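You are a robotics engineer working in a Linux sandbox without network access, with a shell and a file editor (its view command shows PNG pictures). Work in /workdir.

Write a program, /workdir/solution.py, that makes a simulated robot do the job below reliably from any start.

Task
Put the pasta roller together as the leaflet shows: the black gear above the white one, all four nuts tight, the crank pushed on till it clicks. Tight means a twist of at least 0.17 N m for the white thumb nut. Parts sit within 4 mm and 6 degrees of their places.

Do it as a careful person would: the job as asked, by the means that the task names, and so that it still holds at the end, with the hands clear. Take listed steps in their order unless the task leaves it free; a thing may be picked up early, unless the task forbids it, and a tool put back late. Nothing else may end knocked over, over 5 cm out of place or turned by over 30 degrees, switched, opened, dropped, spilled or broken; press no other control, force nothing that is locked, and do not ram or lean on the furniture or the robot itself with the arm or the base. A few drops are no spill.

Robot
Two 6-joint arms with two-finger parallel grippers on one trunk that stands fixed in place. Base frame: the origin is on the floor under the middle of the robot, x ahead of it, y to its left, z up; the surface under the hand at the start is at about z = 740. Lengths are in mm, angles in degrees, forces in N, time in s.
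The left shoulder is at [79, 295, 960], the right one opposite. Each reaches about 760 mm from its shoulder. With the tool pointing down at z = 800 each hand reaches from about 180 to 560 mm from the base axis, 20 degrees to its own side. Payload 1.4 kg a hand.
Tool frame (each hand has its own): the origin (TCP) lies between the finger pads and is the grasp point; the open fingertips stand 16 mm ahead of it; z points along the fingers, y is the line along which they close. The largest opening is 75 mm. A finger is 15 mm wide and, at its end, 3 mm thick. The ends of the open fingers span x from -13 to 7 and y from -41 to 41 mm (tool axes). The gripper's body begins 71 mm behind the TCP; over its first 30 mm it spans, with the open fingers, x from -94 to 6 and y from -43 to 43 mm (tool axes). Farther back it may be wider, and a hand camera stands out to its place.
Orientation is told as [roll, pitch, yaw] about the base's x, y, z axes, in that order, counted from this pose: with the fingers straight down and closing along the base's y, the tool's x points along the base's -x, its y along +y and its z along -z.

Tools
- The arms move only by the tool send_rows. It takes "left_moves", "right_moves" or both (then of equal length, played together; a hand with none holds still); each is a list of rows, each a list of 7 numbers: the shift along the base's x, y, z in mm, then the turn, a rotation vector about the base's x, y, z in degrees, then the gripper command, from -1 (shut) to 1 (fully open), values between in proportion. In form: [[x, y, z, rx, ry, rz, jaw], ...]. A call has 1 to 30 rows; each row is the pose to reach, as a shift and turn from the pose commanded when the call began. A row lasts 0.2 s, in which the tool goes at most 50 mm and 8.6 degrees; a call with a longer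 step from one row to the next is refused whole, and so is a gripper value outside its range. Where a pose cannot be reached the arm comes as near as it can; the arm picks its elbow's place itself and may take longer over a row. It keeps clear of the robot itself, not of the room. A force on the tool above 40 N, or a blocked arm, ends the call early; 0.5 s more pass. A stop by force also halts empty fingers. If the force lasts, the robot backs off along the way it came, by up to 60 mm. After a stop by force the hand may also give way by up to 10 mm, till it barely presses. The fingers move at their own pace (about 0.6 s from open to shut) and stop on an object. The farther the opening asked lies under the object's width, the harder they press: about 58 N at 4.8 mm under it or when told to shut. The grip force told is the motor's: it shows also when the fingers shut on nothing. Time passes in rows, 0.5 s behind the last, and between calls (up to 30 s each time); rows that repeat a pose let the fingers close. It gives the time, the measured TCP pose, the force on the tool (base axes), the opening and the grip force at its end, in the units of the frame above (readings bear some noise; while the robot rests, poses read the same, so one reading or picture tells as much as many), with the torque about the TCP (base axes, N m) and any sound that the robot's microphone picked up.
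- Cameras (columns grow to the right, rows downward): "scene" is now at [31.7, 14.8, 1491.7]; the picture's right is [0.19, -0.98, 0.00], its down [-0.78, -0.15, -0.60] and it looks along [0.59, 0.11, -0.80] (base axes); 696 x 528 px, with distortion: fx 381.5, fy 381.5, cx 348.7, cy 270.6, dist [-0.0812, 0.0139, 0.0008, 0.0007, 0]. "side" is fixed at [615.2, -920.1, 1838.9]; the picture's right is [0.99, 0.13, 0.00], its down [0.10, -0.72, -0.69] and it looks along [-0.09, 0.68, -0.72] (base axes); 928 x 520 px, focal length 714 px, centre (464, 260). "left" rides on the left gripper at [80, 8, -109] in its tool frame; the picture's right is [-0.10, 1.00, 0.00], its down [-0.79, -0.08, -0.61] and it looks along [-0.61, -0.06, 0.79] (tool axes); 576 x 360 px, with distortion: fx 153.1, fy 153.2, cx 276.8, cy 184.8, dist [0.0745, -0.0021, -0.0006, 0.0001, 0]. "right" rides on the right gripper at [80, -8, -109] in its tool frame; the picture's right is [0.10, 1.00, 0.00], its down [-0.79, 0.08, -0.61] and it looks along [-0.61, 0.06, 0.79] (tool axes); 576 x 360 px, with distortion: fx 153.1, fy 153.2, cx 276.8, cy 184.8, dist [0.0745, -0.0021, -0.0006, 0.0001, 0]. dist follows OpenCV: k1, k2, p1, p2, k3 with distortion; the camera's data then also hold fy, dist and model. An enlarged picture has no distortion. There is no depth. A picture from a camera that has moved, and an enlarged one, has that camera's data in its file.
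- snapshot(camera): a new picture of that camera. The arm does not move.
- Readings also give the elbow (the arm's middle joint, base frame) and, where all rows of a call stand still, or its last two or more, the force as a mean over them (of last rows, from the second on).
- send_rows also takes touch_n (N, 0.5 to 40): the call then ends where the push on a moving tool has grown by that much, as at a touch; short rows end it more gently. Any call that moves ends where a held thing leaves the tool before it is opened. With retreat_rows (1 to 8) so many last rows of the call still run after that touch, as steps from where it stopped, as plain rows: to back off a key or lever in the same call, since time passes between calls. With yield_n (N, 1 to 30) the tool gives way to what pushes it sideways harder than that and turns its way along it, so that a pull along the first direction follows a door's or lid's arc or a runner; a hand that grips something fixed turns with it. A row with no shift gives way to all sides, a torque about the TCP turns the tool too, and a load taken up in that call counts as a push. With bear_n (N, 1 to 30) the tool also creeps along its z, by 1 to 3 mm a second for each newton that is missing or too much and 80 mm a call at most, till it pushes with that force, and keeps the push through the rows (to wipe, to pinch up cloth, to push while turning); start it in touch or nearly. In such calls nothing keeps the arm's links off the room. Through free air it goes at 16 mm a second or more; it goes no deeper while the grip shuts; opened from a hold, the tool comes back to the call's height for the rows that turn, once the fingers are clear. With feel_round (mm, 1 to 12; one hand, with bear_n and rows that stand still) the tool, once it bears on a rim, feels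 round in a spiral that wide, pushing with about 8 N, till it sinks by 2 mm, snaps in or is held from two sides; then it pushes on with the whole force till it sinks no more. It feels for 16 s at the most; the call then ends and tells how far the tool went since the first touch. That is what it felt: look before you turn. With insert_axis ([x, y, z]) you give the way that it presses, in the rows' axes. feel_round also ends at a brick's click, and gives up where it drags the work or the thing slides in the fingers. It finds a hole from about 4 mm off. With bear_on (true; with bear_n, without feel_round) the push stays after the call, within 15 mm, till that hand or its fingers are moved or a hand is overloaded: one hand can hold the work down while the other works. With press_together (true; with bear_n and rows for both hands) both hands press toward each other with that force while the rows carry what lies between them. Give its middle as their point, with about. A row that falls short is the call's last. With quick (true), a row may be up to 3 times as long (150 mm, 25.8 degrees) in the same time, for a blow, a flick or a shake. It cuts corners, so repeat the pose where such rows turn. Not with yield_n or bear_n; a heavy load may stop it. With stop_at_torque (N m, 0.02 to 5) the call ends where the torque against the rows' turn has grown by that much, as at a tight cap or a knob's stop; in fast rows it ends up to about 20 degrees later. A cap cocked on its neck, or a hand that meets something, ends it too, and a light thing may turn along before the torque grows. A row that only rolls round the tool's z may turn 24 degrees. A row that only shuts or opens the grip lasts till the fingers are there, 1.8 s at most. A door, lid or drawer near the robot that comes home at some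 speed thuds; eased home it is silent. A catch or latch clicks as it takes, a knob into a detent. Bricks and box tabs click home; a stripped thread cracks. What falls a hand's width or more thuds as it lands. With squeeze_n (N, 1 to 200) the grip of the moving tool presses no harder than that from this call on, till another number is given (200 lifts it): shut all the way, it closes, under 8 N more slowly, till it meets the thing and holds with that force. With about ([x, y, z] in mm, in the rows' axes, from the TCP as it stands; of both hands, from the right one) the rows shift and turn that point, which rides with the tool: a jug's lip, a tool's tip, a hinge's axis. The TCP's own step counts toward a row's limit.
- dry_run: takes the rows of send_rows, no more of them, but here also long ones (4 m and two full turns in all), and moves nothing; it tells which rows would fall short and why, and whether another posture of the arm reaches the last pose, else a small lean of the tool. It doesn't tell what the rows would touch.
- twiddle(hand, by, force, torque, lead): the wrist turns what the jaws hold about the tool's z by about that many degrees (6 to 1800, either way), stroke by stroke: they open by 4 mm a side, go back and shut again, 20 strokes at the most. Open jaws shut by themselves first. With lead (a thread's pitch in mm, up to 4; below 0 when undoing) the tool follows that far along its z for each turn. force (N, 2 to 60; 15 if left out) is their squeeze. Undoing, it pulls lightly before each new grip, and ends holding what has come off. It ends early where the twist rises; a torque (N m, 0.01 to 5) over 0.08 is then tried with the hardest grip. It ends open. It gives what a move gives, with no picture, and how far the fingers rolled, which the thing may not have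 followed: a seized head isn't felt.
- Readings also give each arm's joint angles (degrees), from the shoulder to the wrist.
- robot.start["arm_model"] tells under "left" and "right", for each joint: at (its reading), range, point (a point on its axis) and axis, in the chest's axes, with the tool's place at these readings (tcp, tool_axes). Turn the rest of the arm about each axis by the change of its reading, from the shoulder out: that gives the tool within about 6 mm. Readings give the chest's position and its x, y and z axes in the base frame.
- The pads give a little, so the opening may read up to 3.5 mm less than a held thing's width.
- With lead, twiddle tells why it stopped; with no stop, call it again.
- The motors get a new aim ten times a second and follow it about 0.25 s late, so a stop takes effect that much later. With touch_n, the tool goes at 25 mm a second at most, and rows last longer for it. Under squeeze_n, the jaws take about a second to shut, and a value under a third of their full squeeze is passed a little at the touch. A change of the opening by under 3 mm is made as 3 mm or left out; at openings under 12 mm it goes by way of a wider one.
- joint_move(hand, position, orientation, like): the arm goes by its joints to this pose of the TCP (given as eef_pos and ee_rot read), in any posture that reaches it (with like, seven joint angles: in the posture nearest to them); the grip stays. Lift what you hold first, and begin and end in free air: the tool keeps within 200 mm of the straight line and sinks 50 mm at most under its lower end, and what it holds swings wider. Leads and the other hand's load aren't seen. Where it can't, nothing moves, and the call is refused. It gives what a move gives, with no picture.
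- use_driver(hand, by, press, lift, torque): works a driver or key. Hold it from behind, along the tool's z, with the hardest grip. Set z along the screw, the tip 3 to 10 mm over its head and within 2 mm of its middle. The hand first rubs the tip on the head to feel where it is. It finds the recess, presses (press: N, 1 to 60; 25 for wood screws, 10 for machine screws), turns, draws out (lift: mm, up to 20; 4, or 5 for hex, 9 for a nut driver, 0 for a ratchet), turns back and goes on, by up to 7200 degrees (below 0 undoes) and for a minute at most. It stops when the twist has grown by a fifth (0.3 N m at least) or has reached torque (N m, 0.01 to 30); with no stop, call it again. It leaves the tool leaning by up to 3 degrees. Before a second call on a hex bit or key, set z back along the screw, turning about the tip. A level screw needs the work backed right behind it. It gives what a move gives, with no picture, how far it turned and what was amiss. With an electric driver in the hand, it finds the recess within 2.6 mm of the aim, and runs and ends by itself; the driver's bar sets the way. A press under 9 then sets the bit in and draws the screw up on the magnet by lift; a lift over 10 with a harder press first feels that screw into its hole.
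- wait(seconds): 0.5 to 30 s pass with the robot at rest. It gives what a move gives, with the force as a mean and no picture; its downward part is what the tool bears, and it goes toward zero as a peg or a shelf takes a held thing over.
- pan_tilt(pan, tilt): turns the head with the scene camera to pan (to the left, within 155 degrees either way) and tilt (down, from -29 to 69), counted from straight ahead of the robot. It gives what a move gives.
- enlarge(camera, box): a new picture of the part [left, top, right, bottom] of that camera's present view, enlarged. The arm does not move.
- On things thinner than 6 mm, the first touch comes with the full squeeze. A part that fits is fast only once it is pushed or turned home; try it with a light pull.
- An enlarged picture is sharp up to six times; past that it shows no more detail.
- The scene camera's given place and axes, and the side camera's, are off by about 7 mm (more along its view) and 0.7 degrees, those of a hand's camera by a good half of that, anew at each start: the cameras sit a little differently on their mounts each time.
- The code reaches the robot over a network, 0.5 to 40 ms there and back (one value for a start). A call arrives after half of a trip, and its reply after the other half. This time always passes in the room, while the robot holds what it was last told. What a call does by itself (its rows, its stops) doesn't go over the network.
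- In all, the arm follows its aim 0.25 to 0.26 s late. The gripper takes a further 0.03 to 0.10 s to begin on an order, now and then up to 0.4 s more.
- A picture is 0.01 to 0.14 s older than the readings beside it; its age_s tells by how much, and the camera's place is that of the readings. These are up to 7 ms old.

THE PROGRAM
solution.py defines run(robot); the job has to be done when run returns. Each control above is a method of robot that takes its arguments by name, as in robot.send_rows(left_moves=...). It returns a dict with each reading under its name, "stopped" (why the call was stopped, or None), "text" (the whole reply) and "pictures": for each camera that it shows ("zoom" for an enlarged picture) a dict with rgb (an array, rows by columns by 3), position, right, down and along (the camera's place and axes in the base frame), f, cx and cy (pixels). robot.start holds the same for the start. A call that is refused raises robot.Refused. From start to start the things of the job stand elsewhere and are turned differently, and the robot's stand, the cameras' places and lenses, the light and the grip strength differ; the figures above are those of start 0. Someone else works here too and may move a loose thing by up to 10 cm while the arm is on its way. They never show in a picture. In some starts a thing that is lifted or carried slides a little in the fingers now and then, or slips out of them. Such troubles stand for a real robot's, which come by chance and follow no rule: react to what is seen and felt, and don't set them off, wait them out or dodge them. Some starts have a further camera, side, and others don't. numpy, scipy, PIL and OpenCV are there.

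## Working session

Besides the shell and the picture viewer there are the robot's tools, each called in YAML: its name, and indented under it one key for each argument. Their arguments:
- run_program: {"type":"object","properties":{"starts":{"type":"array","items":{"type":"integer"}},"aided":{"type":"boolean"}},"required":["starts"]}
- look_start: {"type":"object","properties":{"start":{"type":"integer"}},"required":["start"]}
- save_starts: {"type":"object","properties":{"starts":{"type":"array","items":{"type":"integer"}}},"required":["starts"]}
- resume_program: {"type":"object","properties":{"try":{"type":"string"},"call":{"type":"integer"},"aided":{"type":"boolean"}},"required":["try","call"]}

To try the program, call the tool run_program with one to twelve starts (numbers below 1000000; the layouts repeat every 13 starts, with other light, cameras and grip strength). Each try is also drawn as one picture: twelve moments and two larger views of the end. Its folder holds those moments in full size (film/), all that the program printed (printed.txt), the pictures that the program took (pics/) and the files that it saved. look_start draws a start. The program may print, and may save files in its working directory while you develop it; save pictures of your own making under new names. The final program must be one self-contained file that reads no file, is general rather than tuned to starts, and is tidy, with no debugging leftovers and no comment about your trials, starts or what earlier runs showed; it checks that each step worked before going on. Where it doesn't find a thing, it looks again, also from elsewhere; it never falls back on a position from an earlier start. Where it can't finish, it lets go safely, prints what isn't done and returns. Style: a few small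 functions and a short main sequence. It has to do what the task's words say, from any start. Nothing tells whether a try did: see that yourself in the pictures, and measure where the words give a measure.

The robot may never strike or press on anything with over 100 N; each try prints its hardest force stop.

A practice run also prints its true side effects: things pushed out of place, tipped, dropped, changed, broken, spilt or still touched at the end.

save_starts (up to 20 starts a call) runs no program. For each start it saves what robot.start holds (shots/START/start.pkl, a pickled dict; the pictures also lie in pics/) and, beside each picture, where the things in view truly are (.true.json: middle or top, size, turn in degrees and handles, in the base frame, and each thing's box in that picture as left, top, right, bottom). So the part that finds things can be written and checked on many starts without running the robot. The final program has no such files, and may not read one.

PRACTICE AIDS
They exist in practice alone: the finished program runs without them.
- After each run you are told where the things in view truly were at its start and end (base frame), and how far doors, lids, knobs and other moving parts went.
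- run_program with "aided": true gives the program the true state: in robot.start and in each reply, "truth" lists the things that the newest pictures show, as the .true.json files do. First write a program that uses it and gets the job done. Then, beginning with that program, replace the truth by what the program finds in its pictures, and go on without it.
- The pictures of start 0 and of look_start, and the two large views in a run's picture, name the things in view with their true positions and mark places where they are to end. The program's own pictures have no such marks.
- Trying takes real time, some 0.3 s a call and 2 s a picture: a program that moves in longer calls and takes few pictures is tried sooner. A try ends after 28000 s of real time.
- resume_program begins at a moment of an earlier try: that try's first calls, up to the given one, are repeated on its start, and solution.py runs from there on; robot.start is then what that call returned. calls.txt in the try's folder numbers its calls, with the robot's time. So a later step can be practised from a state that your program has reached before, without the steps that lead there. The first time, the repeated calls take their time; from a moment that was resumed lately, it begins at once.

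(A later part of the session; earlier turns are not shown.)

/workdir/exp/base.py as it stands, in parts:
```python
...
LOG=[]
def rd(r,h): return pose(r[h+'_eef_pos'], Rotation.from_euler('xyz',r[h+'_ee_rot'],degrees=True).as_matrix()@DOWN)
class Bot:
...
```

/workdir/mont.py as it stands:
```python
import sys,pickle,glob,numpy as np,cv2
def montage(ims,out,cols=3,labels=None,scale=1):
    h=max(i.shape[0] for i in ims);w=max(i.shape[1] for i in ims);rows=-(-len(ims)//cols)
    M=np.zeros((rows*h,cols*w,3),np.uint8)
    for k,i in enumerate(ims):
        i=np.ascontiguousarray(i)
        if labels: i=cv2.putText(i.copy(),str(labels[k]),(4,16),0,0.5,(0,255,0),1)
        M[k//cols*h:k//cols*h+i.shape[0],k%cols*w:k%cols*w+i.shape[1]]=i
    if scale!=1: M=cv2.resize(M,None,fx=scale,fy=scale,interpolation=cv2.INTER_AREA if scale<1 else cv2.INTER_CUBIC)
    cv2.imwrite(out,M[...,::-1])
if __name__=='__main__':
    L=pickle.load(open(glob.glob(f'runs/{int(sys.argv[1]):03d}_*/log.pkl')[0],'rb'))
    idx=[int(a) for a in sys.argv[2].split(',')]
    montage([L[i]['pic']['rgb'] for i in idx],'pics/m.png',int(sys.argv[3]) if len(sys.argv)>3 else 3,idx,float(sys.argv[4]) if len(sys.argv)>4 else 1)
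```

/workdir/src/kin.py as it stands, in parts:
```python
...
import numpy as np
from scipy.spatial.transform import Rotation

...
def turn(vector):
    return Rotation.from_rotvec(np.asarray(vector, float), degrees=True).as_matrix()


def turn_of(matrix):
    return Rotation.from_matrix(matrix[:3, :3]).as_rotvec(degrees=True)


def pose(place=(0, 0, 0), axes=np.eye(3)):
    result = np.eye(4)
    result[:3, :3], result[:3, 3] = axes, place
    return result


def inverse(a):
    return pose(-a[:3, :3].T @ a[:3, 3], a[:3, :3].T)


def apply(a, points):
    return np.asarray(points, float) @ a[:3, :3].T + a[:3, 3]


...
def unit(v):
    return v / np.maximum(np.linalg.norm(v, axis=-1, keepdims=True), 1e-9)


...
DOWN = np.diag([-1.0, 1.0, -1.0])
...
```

View /workdir/pics/m1.png

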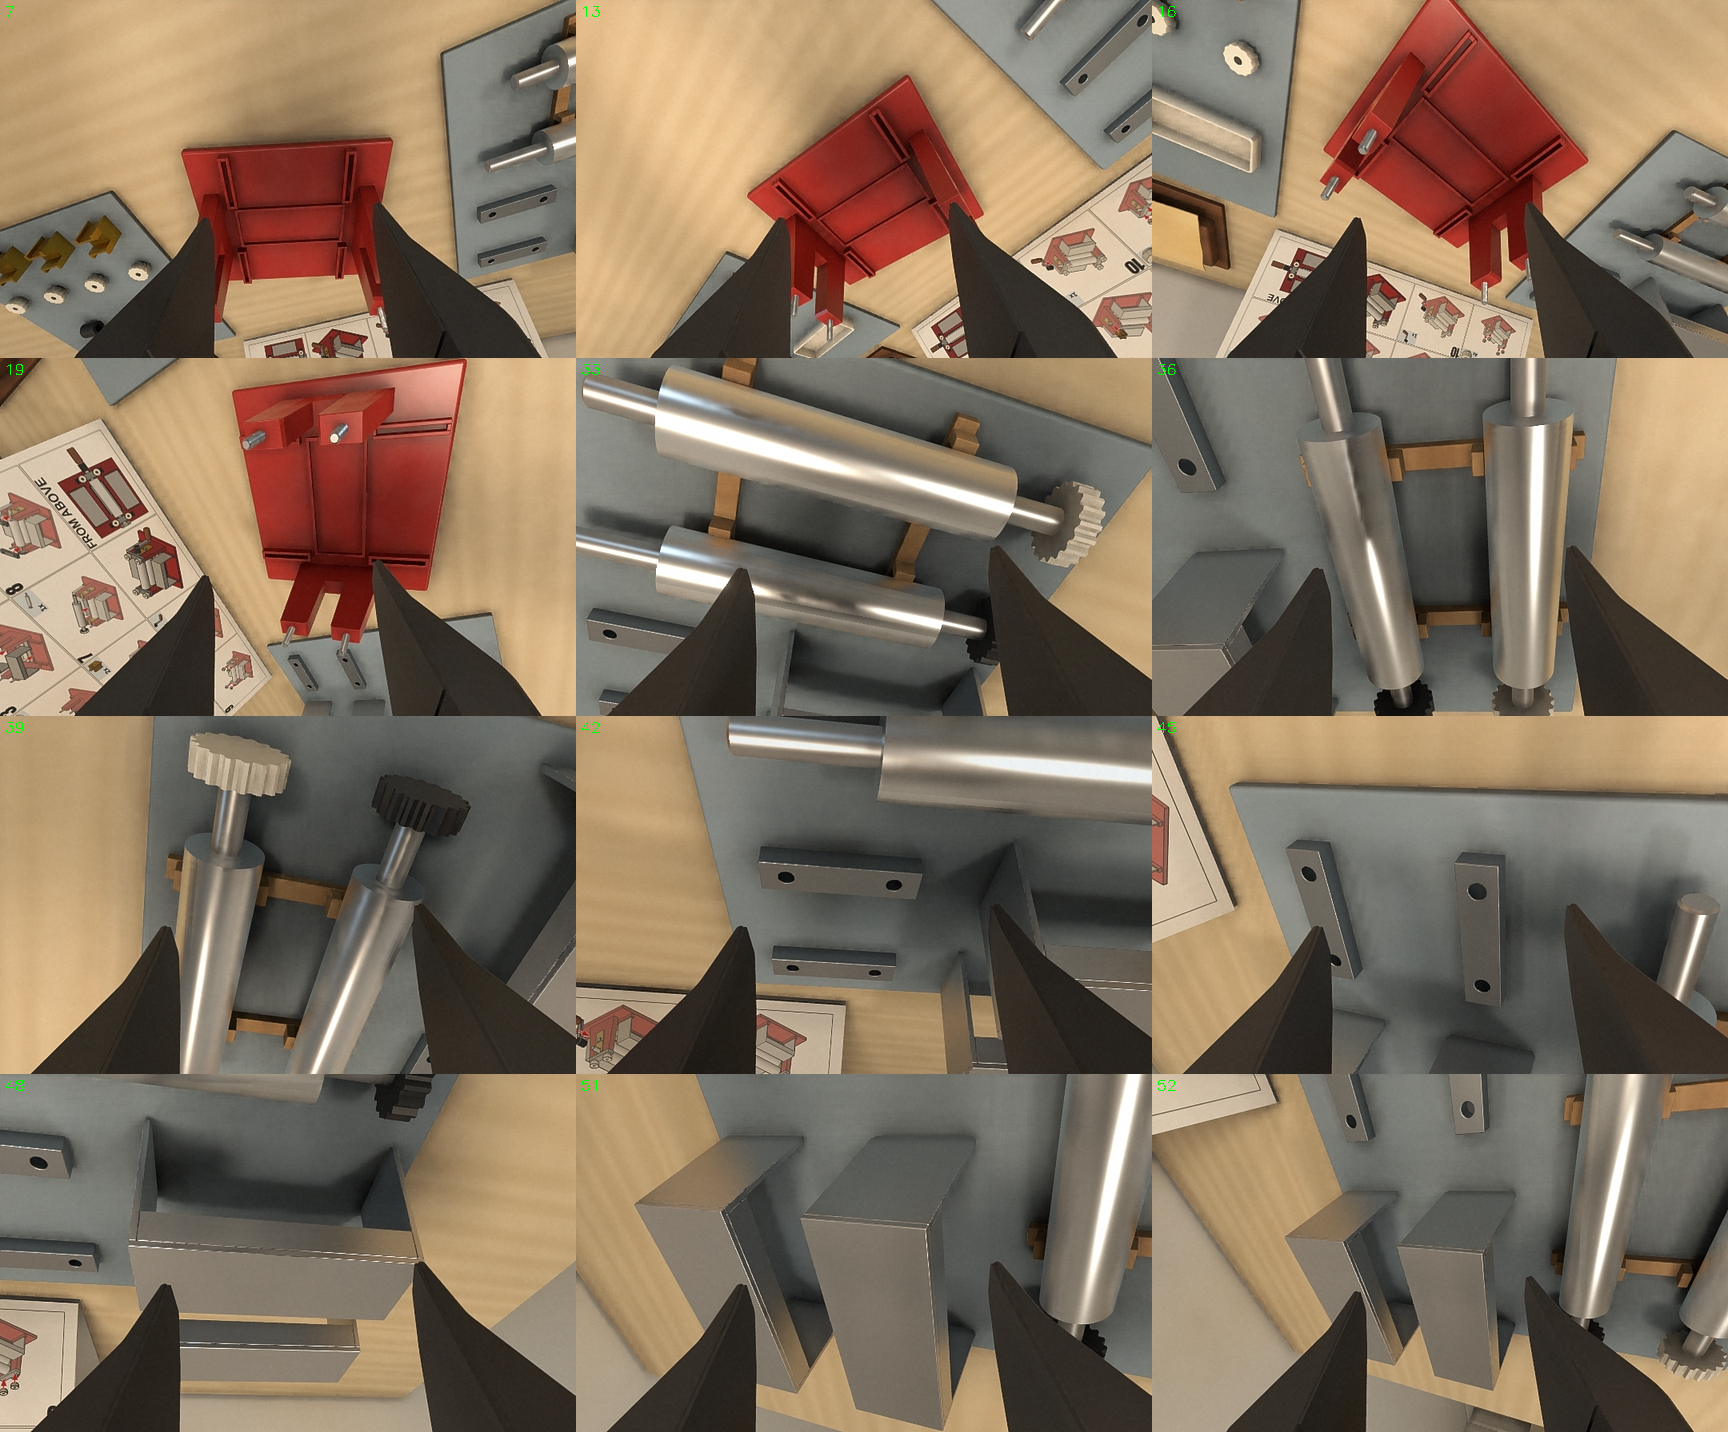

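View /workdir/pics/m.png

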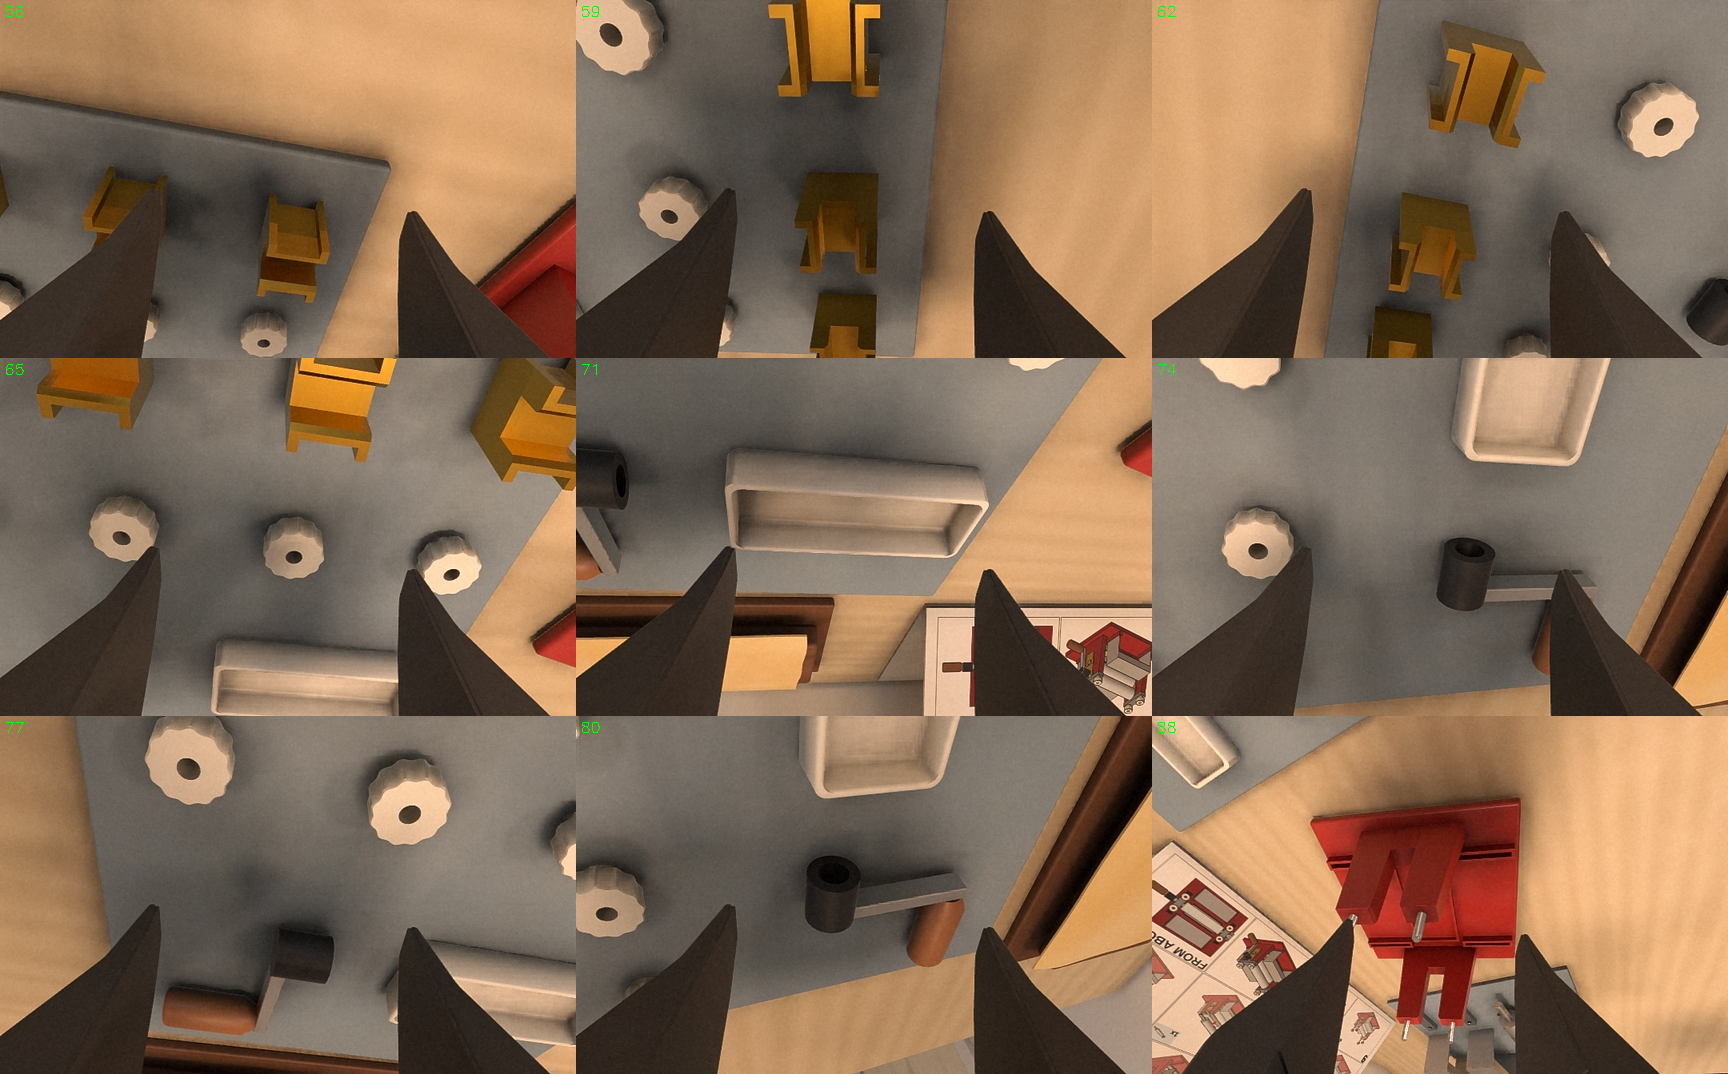

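```bash
cd /workdir && cat > t3.py <<'EOF'
exec(open('src/kin.py').read())
import pickle,glob
from scipy.optimize import least_squares
np.set_printoptions(precision=1,suppress=True,linewidth=150)
L=pickle.load(open('runs/003_start0/log.pkl','rb'))
p=L[2]['pic']; C=pose(p['position'],np.c_[p['right'],p['down'],p['along']])
F0=pose([521,111,740],turn(-108*Z))
def pr(F,P):
    c=apply(inverse(C)@F,P); return c[:,:2]/c[:,2:]*p['f']+[p['cx'],p['cy']]
uv=np.array([(256,118),(629,279),(45,401),(142,129),(207,49),(497,287),(552,197)])
def res(x):
    F=F0@pose(x[:3],turn(x[3:6])); a,b,h=x[6:]
    return (pr(F,[(-100,93,h),(100,93,h),(-100,-93,h),(-a,-b,137),(-a,b,137),(a,-b,137),(a,b,137)])-uv).ravel()
s=least_squares(res,[0]*6+[77,24,8]); print(s.x,s.fun)
F=F0@pose(s.x[:3],turn(s.x[3:6])); Cf=inverse(F)@C
def bp(u,v,z):
    d=Cf[:3,:3]@[(u-p['cx'])/p['f'],(v-p['cy'])/p['f'],1]; return Cf[:3,3]+d*(z-Cf[2,3])/d[2]
for z in (118,120,122): print(z,[bp(u,v,z)[:2] for u,v in [(146,166),(117,177),(149,190),(180,152),(177,98),(209,110),(238,76),(462,330),(497,344),(526,305)]])
print([bp(u,v,8)[:2] for u,v in [(124,330),(153,342),(256,205),(441,482),(472,496)]])
for z in (12,14,16): print(z,[bp(u,v,z)[:2] for u,v in [(114,416),(134,424),(184,319),(201,326),(255,222),(272,229),(317,138),(333,145),(202,321),(262,240),(432,428)]])
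EOF
python3 t3.py; python3 - <<'EOF'
import pickle,cv2,sys
sys.path.insert(0,'/workdir')
from mont import montage
L=pickle.load(open('/workdir/runs/003_start0/log.pkl','rb'))
montage([L[i]['pic']['rgb'] for i in (18,21,24,90)],'/workdir/pics/m.png',2,None,1.5)
EOF
```

```text
[  3.4   2.  -10.7   0.2   0.4  -0.1  80.2  24.9   7.8] [ 0.4 -0.3 -0.2  0.4 -0.2 -0.1  0.7  0.5 -0.9 -0.  -0.1 -0.   0.3 -0.4]
118 [array([-78.1, -28.4]), array([-85.5, -39. ]), array([-70.4, -38.3]), array([-69.7, -15.3]), array([-86.2,   9.1]), array([-70.9,  10. ]), array([-69.8,  32.2]), array([ 72.6, -37.4]), array([ 87.4, -36.6]), array([ 89.3, -14.7])]
120 [array([-77.2, -29.6]), array([-84.5, -40.2]), array([-69.4, -39.6]), array([-68.8, -16.5]), array([-85.2,   7.7]), array([-70. ,   8.6]), array([-68.9,  30.8]), array([ 73.1, -38.7]), array([ 87.8, -37.9]), array([ 89.8, -16. ])]
122 [array([-76.2, -30.9]), array([-83.5, -41.5]), array([-68.5, -40.8]), array([-67.8, -17.8]), array([-84.2,   6.3]), array([-69. ,   7.2]), array([-68. ,  29.3]), array([ 73.6, -39.9]), array([ 88.3, -39.1]), array([ 90.2, -17.3])]
[array([-89.5, -44.4]), array([-74.5, -43.5]), array([-72.9,  46.2]), array([ 72.4, -44.3]), array([ 87.2, -43.9])]
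12 [array([-67.3, -86.7]), array([-57.4, -85.9]), array([-67.2, -28.2]), array([-58.4, -27.7]), array([-66.7,  34.8]), array([-57.6,  35.1]), array([-66. ,  93.3]), array([-57. ,  93.2]), array([-59.5, -25.2]), array([-58.5,  27.3]), array([ 57.6, -24.4])]
14 [array([-66.5, -87.6]), array([-56.6, -86.8]), array([-66.4, -29.3]), array([-57.7, -28.8]), array([-65.9,  33.5]), array([-56.8,  33.9]), array([-65.2,  91.9]), array([-56.3,  91.8]), array([-58.7, -26.3]), array([-57.7,  26.1]), array([ 58.1, -25.5])]
16 [array([-65.7, -88.5]), array([-55.9, -87.7]), array([-65.6, -30.4]), array([-56.9, -29.9]), array([-65.1,  32.3]), array([-56.1,  32.6]), array([-64.4,  90.5]), array([-55.5,  90.4]), array([-57.9, -27.3]), array([-56.9,  24.9]), array([ 58.6, -26.6])]
```

View /workdir/pics/m.png

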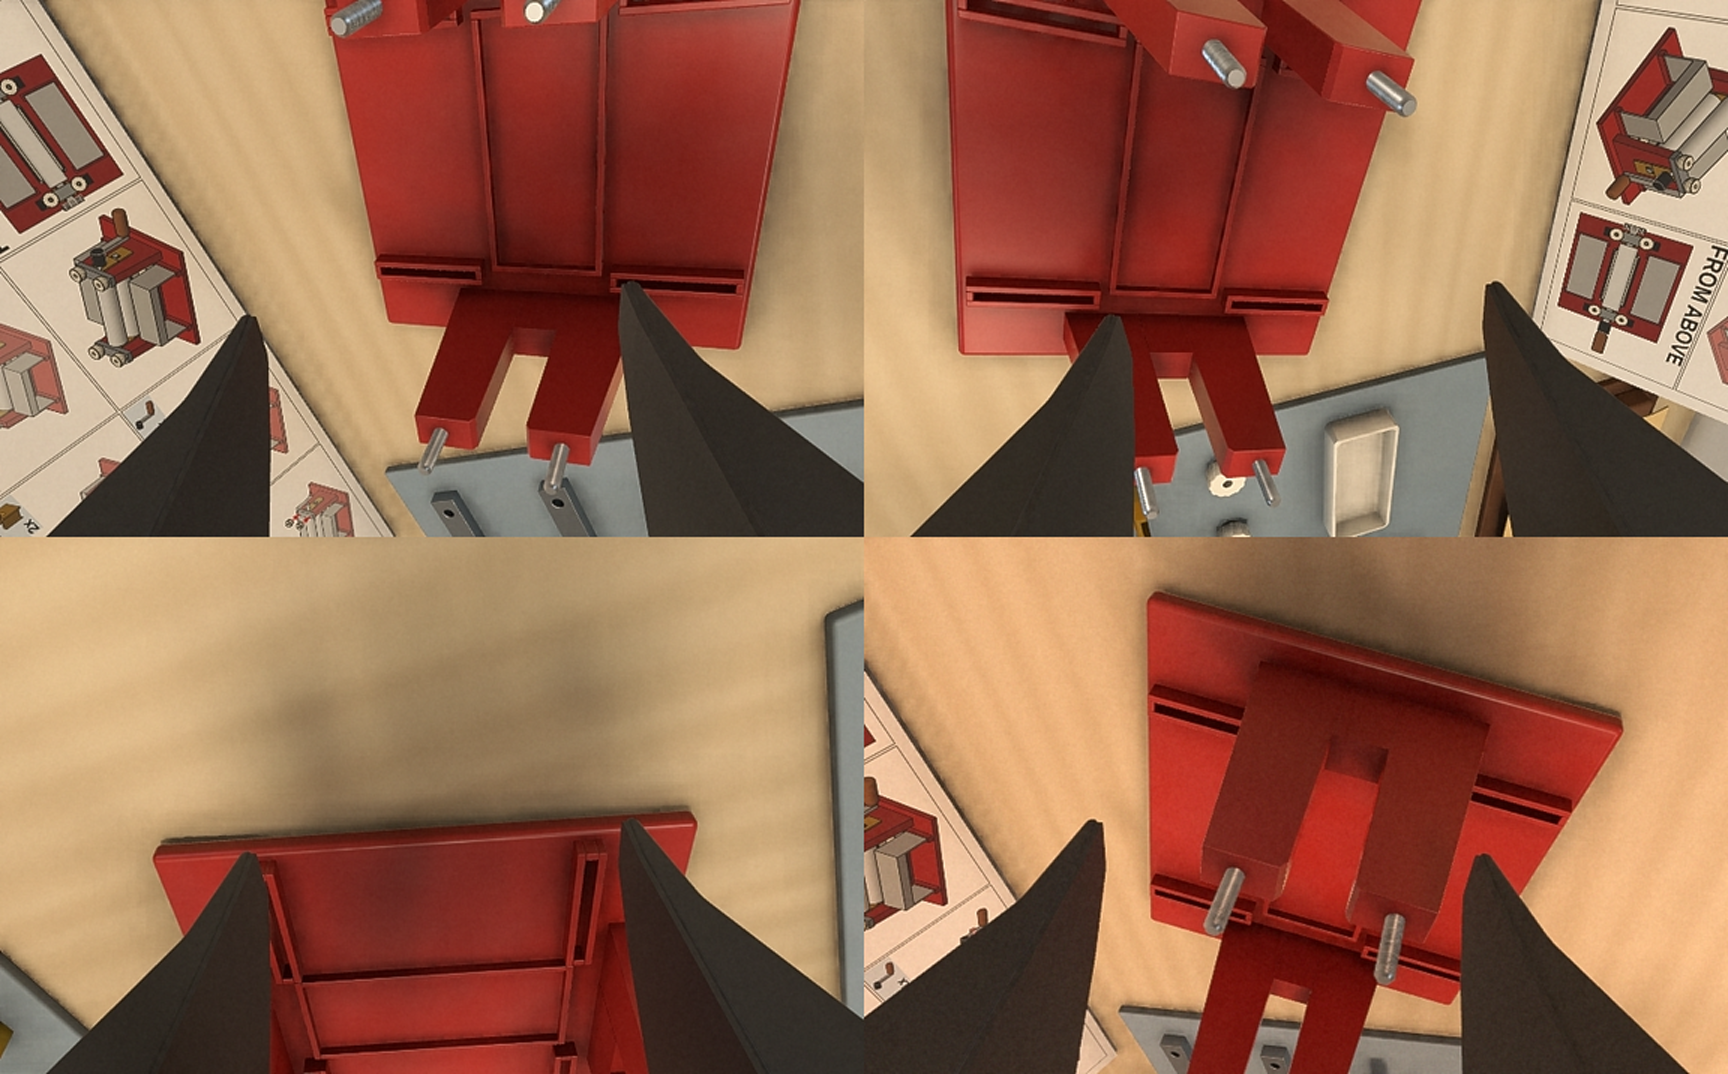

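```bash
cd /workdir && cat > src/shape.py <<'EOF'


# ---------------------------------------------------------------- shapes

class Shape:
    """A union of convex solids, with points sampled along the edges that a camera can see."""

    def __init__(self, step):
        self.step, self.solids, self.corners = step, [], []
        self.samples = []  # rows of point (3), direction (3), radius: over 0 on the outline of a round rod

    def line(self, a, b, radius=0.0):
        a, b = np.asarray(a, float), np.asarray(b, float)
        count = int(np.linalg.norm(b - a) / self.step + 0.437)
        for share in (np.arange(count) + 0.5) / max(count, 1):
            self.samples.append([*(a + share * (b - a)), *unit(b - a), radius])

    def ring(self, centre, axis, radius):
        u, v = np.roll(axis, 1), np.roll(axis, 2)
        for a in np.linspace(0, 2 * np.pi, max(16, int(6.3 * radius / self.step)), endpoint=False):
            self.samples.append([*(centre + radius * (np.cos(a) * u + np.sin(a) * v)),
                                 *(np.cos(a) * v - np.sin(a) * u), 0.0])

    def hull(self, points):
        self.corners.append(np.asarray(points, float))
        self.solids.append(np.unique(ConvexHull(points).equations.round(6), axis=0))

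    def prism(self, outline, length):
        near = np.asarray(outline, float)
        self.hull(np.r_[near, near + length])
        for a, b in zip(near, np.roll(near, 1, 0)):
            for ends in ((a, b), (a + length, b + length), (a, a + length)):
                self.line(*ends)

    def box(self, xs, ys, zs):
        self.prism([(xs[i], ys[j], zs[0]) for i, j in ((0, 0), (0, 1), (1, 1), (1, 0))], (zs[1] - zs[0]) * Z)

    def rod(self, centre, axis, ends, radius, rims=(0, 1)):
        a, b = (np.asarray(centre, float) + end * axis for end in ends)
        angles = np.linspace(0, 2 * np.pi, 12, endpoint=False)[:, None]
        rim = radius * (np.cos(angles) * np.roll(axis, 1) + np.sin(angles) * np.roll(axis, 2))
        self.hull(np.r_[a + rim, b + rim])
        self.line(a, b, radius)
        self.line(b, a, radius)
        for end in rims:
            self.ring((a, b)[end], axis, radius)

    def depth(self, points):
        """How far points lie inside the shape; below 0 outside."""
        return -np.maximum.reduceat(points @ self.planes[:, :3].T + self.planes[:, 3], self.firsts, axis=1).min(1)

    def finish(self):
        """Drops the samples on seams and in hollows, where solids meet."""
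        self.planes = np.vstack(self.solids)
        self.firsts = np.cumsum([0] + [len(solid) for solid in self.solids[:-1]])
        self.vertices = np.vstack(self.corners)
        samples = np.array(self.samples).reshape(-1, 7)
        u = unit(np.cross(samples[:, 3:6], [0.31, 0.53, 0.79]))
        v = np.cross(samples[:, 3:6], u)
        buried = sum(self.depth(samples[:, :3] + 0.2 * (np.cos(a) * u + np.sin(a) * v)) > 0
                     for a in np.linspace(0, 2 * np.pi, 12, endpoint=False))
        self.samples = samples[(samples[:, 6] > 0) | (buried < 6) | self.is_marking(samples)]
        return self

    def is_marking(self, samples):
        return samples[:, 6] < 0

    def mark(self, centre, axis, radius):
        """The rim of a hole."""
        first = len(self.samples)
        self.ring(np.asarray(centre, float), axis, radius)
        for sample in self.samples[first:]:
            sample[6] = -1e-6

    def edges(self, eye):
        """Edge points and their directions, as seen from this eye."""
        points, directions, radii = self.samples[:, :3], self.samples[:, 3:6], self.samples[:, 6:]
        across = eye - points
        across -= directions * (across * directions).sum(1, keepdims=True)
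        sine = np.clip(radii / np.maximum(np.linalg.norm(across, axis=1, keepdims=True), 1e-6), 0, 1)
        across = unit(across)
        return points + radii * (sine * across + np.sqrt(1 - sine ** 2) * np.cross(directions, across)), directions

    def hides(self, eye, points, margin=-0.1):
        at_points = (points @ self.planes[:, :3].T + self.planes[:, 3] - margin).astype(np.float32)
        slope = at_points - (self.planes[:, :3] @ eye + self.planes[:, 3] - margin).astype(np.float32)
        crossing = at_points / np.where(np.abs(slope) < 1e-6, np.float32(-1e-6), slope)
        enter = np.maximum.reduceat(np.where(slope >= 1e-6, crossing, 0), self.firsts, axis=1)
        leave = np.minimum.reduceat(np.where(slope < 1e-6, crossing, 1), self.firsts, axis=1)
        return (np.maximum(enter, 0) < np.minimum(leave, 1)).any(1)
EOF
cat > src/vision.py <<'EOF'


# ---------------------------------------------------------------- fitting shapes to pictures

class Body:
    """A shape at a pose, which is counted from its carrier if it has one."""

    def __init__(self, name, shape, at, carrier=None, margin=-0.1):
        self.name, self.shape, self.local, self.carrier, self.margin = name, shape, at, carrier, margin

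    @property
    def pose(self):
        return self.local if self.carrier is None else self.carrier.pose @ self.local

    def put_on(self, carrier):
        at = self.pose
        self.carrier, self.local = carrier, at if carrier is None else inverse(carrier.pose) @ at

    def rides_on(self, other):
        return self is other or (self.carrier is not None and self.carrier.rides_on(other))


class View:
    """An enlarged picture, and the body that is its camera."""

    def __init__(self, picture, camera):
        self.camera, self.f, self.centre = camera, picture["f"], np.array([picture["cx"], picture["cy"]])
        self.rgb = np.asarray(picture["rgb"])
        self.image = cv2.GaussianBlur(self.rgb.astype(np.float32), (0, 0), 0.8)
        self.size = np.array(self.rgb.shape[1::-1])

    def project(self, points):
        local = apply(inverse(self.camera.pose), points)
        return local[..., :2] / np.maximum(local[..., 2:], 1) * self.f + self.centre

    def shows(self, pixels, border=4):
        return ((pixels > border) & (pixels < self.size - 1 - border)).all(-1)

    def sample(self, pixels):
        flat = pixels.reshape(len(pixels), -1, 2).astype(np.float32)
        values = cv2.remap(self.image, flat, None, cv2.INTER_LINEAR, borderMode=cv2.BORDER_REPLICATE)
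        return values.reshape(*pixels.shape[:-1], 3)


class Outline:
    """The edges of one body that show in one view, and the edges found near them in the picture."""

    def __init__(self, view, body, others):
        self.view, self.body = view, body
        eye = view.camera.pose[:3, 3]
        points, directions = body.shape.edges(apply(inverse(body.pose), eye))
        world = apply(body.pose, points)
        sight = unit(world - eye)
        index = np.flatnonzero(view.shows(view.project(world))
                               & (np.abs((sight * (directions @ body.pose[:3, :3].T)).sum(1)) < 0.97))
        for other in others:
            box = view.project(apply(other.pose, other.shape.vertices))
            pixels = view.project(world[index])
            near = np.flatnonzero(((pixels > box.min(0) - 30) & (pixels < box.max(0) + 30)).all(1))
            back = inverse(other.pose)
            margin = -0.1 if other is body else other.margin
            index = np.delete(index, near[other.shape.hides(apply(back, eye), apply(back, world[index[near]]), margin)])
        self.index, self.points, self.directions = index, points[index], directions[index]

    def pixels(self):
        return self.view.project(apply(self.body.pose, self.points))

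    def aim(self):
        self.origins = self.pixels()
        self.tangents = unit(self.view.project(apply(self.body.pose, self.points + 0.1 * self.directions)) - self.origins)
        self.normals = self.tangents[:, ::-1] * [1, -1]

    def search(self, reach):
        """Lists the picture's edges across each sample, up to reach pixels away."""
        self.aim()
        steps = np.arange(-int(reach) - 2, int(reach) + 3)
        grid = (self.origins[:, None, None] + steps[:, None, None] * self.normals[:, None, None]
                + np.array([-3, -1.5, 0, 1.5, 3])[:, None] * self.tangents[:, None, None])
        profile = self.view.sample(grid).mean(2)
        slope = np.linalg.norm(profile[:, 2:] - profile[:, :-2], axis=2) / 2
        before, here, after = slope[:, :-2], slope[:, 1:-1], slope[:, 2:]
        peak = (here > before) & (here >= after) & (here > 2.0)
        self.offsets = steps[2:-2] + np.where(peak, 0.5 * (before - after) / np.minimum(before + after - 2 * here, -1e-6), 0)
        self.strengths = np.where(peak, here, 0)

    def match(self, spread):
        """Distance of each sample from its likeliest edge, and the weight of that match."""
        gaps = ((self.pixels() - self.origins) * self.normals).sum(1)[:, None] - self.offsets
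        nearness = np.exp(-0.5 * (gaps / spread) ** 2)
        rows, best = np.arange(len(gaps)), (self.strengths * np.exp(-0.5 * (gaps / max(spread, 1.5)) ** 2)).argmax(1)
        strength = self.strengths[rows, best]
        return gaps[rows, best], nearness[rows, best] * strength ** 2 / (strength ** 2 + 16)

    def gradients(self):
        """World points, and the change of each gap as its point moves."""
        world, camera = apply(self.body.pose, self.points), self.view.camera.pose
        local = apply(inverse(camera), world)
        inward = -(self.normals * local[:, :2]).sum(1) / local[:, 2]
        return world, np.c_[self.normals, inward] * (self.view.f / local[:, 2:]) @ camera[:3, :3].T

    def jacobian(self, bodies):
        world, gradient = self.gradients()
        blocks = []
        for body in bodies:
            sign = int(self.body.rides_on(body)) - int(self.view.camera.rides_on(body))
            at = body.pose
            blocks.append(sign * np.c_[gradient @ at[:3, :3], np.radians(np.cross(world - at[:3, 3], gradient)) @ at[:3, :3]]
                          if sign else np.zeros((len(world), 6)))
        return np.hstack(blocks)


def difference(a, b):
    """Shift and turn that lead from pose a to pose b, in the axes of a."""
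    step = inverse(a) @ b
    return np.r_[step[:3, 3], turn_of(step)]


def nudged(a, step):
    return a @ pose(step[:3], turn(step[3:]))


def direction_maps(view, blur):
    """For eight directions, how strongly each pixel lies on an edge across that direction."""
    image = cv2.GaussianBlur(view.image, (0, 0), 0.9)
    gx, gy = cv2.Sobel(image, -1, 1, 0, scale=0.125), cv2.Sobel(image, -1, 0, 1, scale=0.125)
    xx, xy, yy = (gx * gx).sum(2), (gx * gy).sum(2), (gy * gy).sum(2)
    maps = []
    for angle in np.arange(8) * np.pi / 4:
        response = np.maximum((xx - yy) * np.float32(np.cos(angle)) + xy * np.float32(2 * np.sin(angle)), 0) / (xx + yy + 16)
        maps.append(cv2.GaussianBlur(response ** 2, (0, 0), blur))
    return np.array(maps)


def likely_shifts(outlines, reach, count):
    """The shifts in the picture at which these outlines lie best on its edges."""
    maps = np.pad(direction_maps(outlines[0].view, 1.5), ((0, 0), (reach, reach), (reach, reach)), constant_values=0.1)
    for outline in outlines:
        outline.aim()
    pixels, normals = np.vstack([o.origins for o in outlines]), np.vstack([o.normals for o in outlines])
    bins = np.round(np.arctan2(normals[:, 1], normals[:, 0]) / np.pi * 8).astype(int) % 8
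    score = np.zeros((2 * reach + 1,) * 2, np.float32)
    for (u, v), k in list(zip(np.round(pixels).astype(int), bins))[::len(bins) // 500 + 1]:
        score += maps[k, v:v + 2 * reach + 1, u:u + 2 * reach + 1]
    rows, columns = np.nonzero(score >= cv2.dilate(score, np.ones((7, 7))))
    order = np.argsort(-score[rows, columns])[:count]
    return [np.array([columns[i], rows[i]]) - reach for i in order if score[rows[i], columns[i]] > 0.8 * score.max()]


class Fit:
    """Moves the loose bodies, each within its spread (mm, degrees), till the seen bodies match the views."""

    def __init__(self, views, seen, loose, others=()):
        self.views, self.seen, self.others = views, seen, list(dict.fromkeys([*seen, *others]))
        self.loose, self.priors = list(loose), [body.local for body in loose]
        self.stiffness = 1 / np.concatenate([np.asarray(loose[body], float) for body in loose]) ** 2
        self.trace()

    def trace(self):
        outlines = [Outline(view, body, self.others) for view in self.views for body in self.seen]
        self.outlines = [outline for outline in outlines if len(outline.index) > 3]

    def step(self, matches, noise):
        drift = np.concatenate([difference(prior, body.local) for prior, body in zip(self.priors, self.loose)])
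        hessian, slope = np.diag(self.stiffness), self.stiffness * drift
        for outline, gaps, weights in matches:
            jacobian = outline.jacobian(self.loose)
            weighted = jacobian.T * weights / noise ** 2
            hessian, slope = hessian + weighted @ jacobian, slope + weighted @ gaps
        self.hessian = hessian
        for body, change in zip(self.loose, np.linalg.solve(hessian, -slope).reshape(-1, 6)):
            body.local = nudged(body.local, change)

    def refine(self, spreads=(5, 3, 1.8, 1.0)):
        for spread in spreads:
            for outline in self.outlines:
                outline.search(2.5 * spread + 2)
            for _ in range(4):
                self.step([(o, *o.match(spread)) for o in self.outlines], 1.5 * spread)
        return self

    def score(self, body=None, view=None):
        """The share of the edge samples that lie on an edge of the picture."""
        weights = [o.match(1.0)[1] for o in self.outlines if body in (None, o.body) and view in (None, o.view)]
        return np.concatenate(weights).mean() if weights else 0.0

    def seek(self, reach, tries=3):
        """Tries the likeliest shifts in the first view, and keeps the one that ends best."""
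        outlines = [outline for outline in self.outlines if outline.view is self.views[0]]
        begin, results = [body.local for body in self.loose], []
        for shift in likely_shifts(outlines, int(reach), tries) if outlines else []:
            self.restore(begin)
            for outline in outlines:
                outline.aim()
            for _ in range(2):
                self.step([(o, ((o.pixels() - o.origins - shift) * o.normals).sum(1), np.ones(len(o.index)))
                           for o in outlines], 20)
            results.append((self.refine().score(), [body.local for body in self.loose]))
        if results:
            self.restore(max(results, key=lambda result: result[0])[1])
        self.trace()
        return self.refine((2.5, 1.5, 1.0))

    def restore(self, poses):
        for body, at in zip(self.loose, poses):
            body.local = at
EOF
sed -i 's/^from scipy.spatial.transform/from scipy.spatial import ConvexHull\nfrom scipy.spatial.transform/' src/kin.py
cat > dev.py <<'EOF'
import pickle,glob,time,json
for f in ('kin','shape','vision'): exec(open(f'/workdir/src/{f}.py').read())
from mont import montage
np.set_printoptions(precision=2,suppress=True,linewidth=170)
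def rd(r,h): return pose(r[h+'_eef_pos'], Rotation.from_euler('xyz',r[h+'_ee_rot'],degrees=True).as_matrix()@DOWN)
def load(n): return pickle.load(open(glob.glob(f'/workdir/runs/{n:03d}_*/log.pkl')[0],'rb'))
def campose(p):
    u,_,v=np.linalg.svd(np.c_[p['right'],p['down'],p['along']]); return pose(p['position'],u@v)
def draw(view,outs,scale=1):
    im=cv2.resize(view.rgb,None,fx=scale,fy=scale,interpolation=cv2.INTER_CUBIC)
    for o in outs:
        if o.view is not view: continue
        o.search(4); g,w=o.match(1.0)
        for p,k in zip(o.pixels(),w):
            cv2.circle(im,tuple(np.round(((p+0.5)*scale-0.5)*16).astype(int)),int(10*max(1,scale*.8)),(0,255,0) if k>0.4 else (255,0,255),-1,cv2.LINE_AA,4)
    return im
def bundle(make,par,fixed,views,bodies,loose,others_of,spreads=(3,2,1.5,1,1,.8),sig=2.0,extra=()):
    """fit dims par of shape make(**par) shared by bodies"""
    keys=[k for k in par if k not in fixed]; L=list(loose); pri=[b.local for b in L]; p0=dict(par)
    st=np.r_[1/np.concatenate([np.asarray(loose[b],float) for b in L])**2,np.ones(len(keys))/sig**2]
    for sp in spreads:
        sh=make(**par); D=[]
        for k in keys:
            for eps in (1e-3,-1e-3,1e-5,-1e-5):
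                s2=make(**{**par,k:par[k]+eps})
                if len(s2.samples)==len(sh.samples) and abs(s2.samples-sh.samples).max()<.05: break
            D.append((s2.samples-sh.samples)/eps)
        D=np.array(D)
        for b in bodies: b.shape=sh
        outs=[o for o in (Outline(v,b,others_of(v)) for v in views for b in [*bodies,*extra] if b in others_of(v)) if len(o.index)>3]
        for o in outs:
            o.search(2.5*sp+2); o.eye=apply(inverse(o.body.pose),o.view.camera.pose[:3,3]); o.dp=np.zeros((len(keys),len(o.index),3))
            if o.body in bodies:
                s0=sh.samples
                for i in range(len(keys)):
                    sh.samples=s0+1e-3*D[i]; o.dp[i]=(sh.edges(o.eye)[0][o.index]-o.points)/1e-3
                sh.samples=s0
        for it in range(4):
            H=np.diag(st); g=st*np.r_[np.concatenate([difference(p,b.local) for p,b in zip(pri,L)]),[par[k]-p0[k] for k in keys]]
            for o in outs:
                gap,w=o.match(sp); gr=o.gradients()[1]@o.body.pose[:3,:3]
                J=np.c_[o.jacobian(L),(o.dp*gr).sum(2).T]; W=J.T*w/sp**2; H=H+W@J; g=g+W@gap
            d=np.linalg.solve(H,-g)
            for b,c in zip(L,d[:6*len(L)].reshape(-1,6)): b.local=nudged(b.local,c)
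            for k,c in zip(keys,d[6*len(L):]): par[k]+=c
            for o in outs: o.points=o.points+np.tensordot(d[6*len(L):],o.dp,1)
    sd=np.sqrt(np.diag(np.linalg.inv(H)))[6*len(L):]
    print(', '.join(f'{k}={par[k]:.2f}'+(f'(±{s:.1f})' if s>.15 else '') for k,s in zip(keys,sd)),'score %.2f'%np.concatenate([o.match(1.)[1] for o in outs if o.body in bodies]).mean())
    return outs
def finger_rough():
    s=Shape(2)
    s.hull([(x,y,z) for z,xs,ys in ((16,(-13,7),(0,3.5)),(-20,(-35,7),(0,14)),(-71,(-70,7),(0,35))) for x in xs for y in ys]); return s.finish()
def mount(h):
    s=1 if h=='left' else -1
    u,_,v=np.linalg.svd(np.array([[-.1*s,1,0],[-.79,-.08*s,-.61],[-.61,-.06*s,.79]]).T); return pose([80,8*s,-109],u@v)
EOF
cat > m_frame.py <<'EOF'
from dev import *
def frame(bx=100,by=93,bz=8,b0=0.5,xi=72,xo=88,yb=44,yt=36,top=118,sl=11.5,sz=52,cy=13,cz=114,sx=80,sy=25,sr=3,sh=137,
          kx0=56,kx1=58.5,kx2=63.5,kx3=66,ky0=31,ky1=34,ky2=86,ky3=89,kz=14,px0=56,px1=58.5,py0=24,py1=26.5,pz=13):
    s=Shape(3); s.box((-bx,bx),(-by,by),(b0,bz))
    for a in (-1,1):
        s.box((a*xi,a*xo),(-sl,sl),(bz,sz))
        s.box((a*px0,a*px1),(-py1,py1),(bz,pz)); s.box((-px0,px0),(a*py0,a*py1),(bz,pz))
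        for b in (-1,1):
            s.prism([(a*xi,b*y,z) for y,z in ((sl,bz),(yb,bz),(yt,top),(cy,top),(sl,cz))],a*(xo-xi)*X)
            s.rod((a*sx,b*sy,0),Z,(top,sh),sr,rims=(1,))
            for xs in ((kx0,kx1),(kx2,kx3)): s.box(a*np.array(xs),(b*ky0,b*ky3),(bz,kz))
            for ys in ((ky0,ky1),(ky2,ky3)): s.box((a*kx1,a*kx2),b*np.array(ys),(bz,kz))
    return s.finish()
import inspect
def defaults(f): return {k:float(v.default) for k,v in inspect.signature(f).parameters.items()}
def hand_bodies(cam,h,w=75):
    fr=finger_rough(); m=inverse(mount(h))
    a=Body('f',fr,m@pose([0,w/2,0]),cam,3); b=Body('f',fr,m@pose([0,-w/2,0],np.diag([1.,-1,1])),cam,3); return [a,b]
if __name__=='__main__':
    L=load(3); t=time.time(); F=Body('frame',frame(),pose([521,111,740],turn(-108*Z))); print(len(F.shape.samples),time.time()-t)
    views=[];loose={};oth={}
    for idx in [(2,),(7,6),(10,9),(13,12),(16,15),(19,18),(22,21),(25,24),(28,27),(85,84),(88,87),(91,90)]:
        e=L[idx[0]]; cam=Body('cam',None,campose(e['pic'])); vs=[View(L[i]['pic'],cam) for i in idx]
        fb=hand_bodies(cam,e['cam']) if e['cam']!='scene' else []
        t=time.time(); f=Fit(vs,[F],{cam:[10]*3+[4]*3},fb).seek(50)
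        print(idx,'%.2f'%f.score(),difference(campose(e['pic']),cam.pose),'%.2f'%(time.time()-t))
        views+=vs; loose[cam]=[10]*3+[4]*3
        for v in vs: oth[v]=[F]+fb
    par=defaults(frame)
    outs=bundle(frame,par,['sx'],views,[F],loose,oth.get)
    montage([draw(views[i],outs,1.5) for i in (10,12,14,22)],'pics/m.png',2)
    pickle.dump((par,[c.pose for c in loose]),open('frame.pkl','wb'))
EOF
python3 m_frame.py
```

```text
1842 0.09775137901306152
(2,) 0.56 [-11.63 -21.45  -5.08  -0.92   0.52  -0.67] 0.12
(7, 6) 0.71 [-25.44 -15.12   3.99  -5.32   6.23  -4.53] 0.16
(10, 9) 0.67 [-24.12 -10.46   0.84  -5.07   6.06  -4.46] 0.11
(13, 12) 0.66 [-26.89   5.63   2.54  -1.65   7.43  -3.15] 0.13
(16, 15) 0.60 [-18.59  -7.47   0.15  -4.08   3.5   -6.68] 0.25
(19, 18) 0.64 [-11.1   -4.33  -3.47  -2.14   1.24  -7.96] 0.22
(22, 21) 0.44 [-9.07  3.35 -2.57 -0.72  5.33 -2.59] 0.13
(25, 24) 0.62 [-22.33  -6.17   6.65  -4.11   5.58  -4.5 ] 0.08
(28, 27) 0.63 [-27.86  -5.11   2.8   -5.1    6.73  -6.05] 0.13
(85, 84) 0.56 [ 9.12  3.68  3.01 -1.25 -0.4   0.1 ] 0.14
(88, 87) 0.58 [11.58 -7.35  6.74 -2.92 -1.19 -1.07] 0.14
(91, 90) 0.60 [10.95 -3.8   6.03 -2.22 -1.9  -1.52] 0.11
bx=99.56, by=92.49, bz=10.13(±0.7), b0=2.93(±0.7), xi=72.17, xo=87.83, yb=46.14, yt=35.87, top=113.14(±0.7), sl=10.60, sz=54.20(±0.7), cy=12.18, cz=110.13(±0.7), sy=25.05, sr=2.83, sh=135.29(±0.7), kx0=55.56, kx1=58.44, kx2=63.34, kx3=63.32, ky0=32.89, ky1=32.88, ky2=90.08, ky3=90.04, kz=17.79(±0.7), px0=57.17, px1=57.18, py0=25.46, py1=25.45, pz=14.04(±0.7) score 0.77
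```

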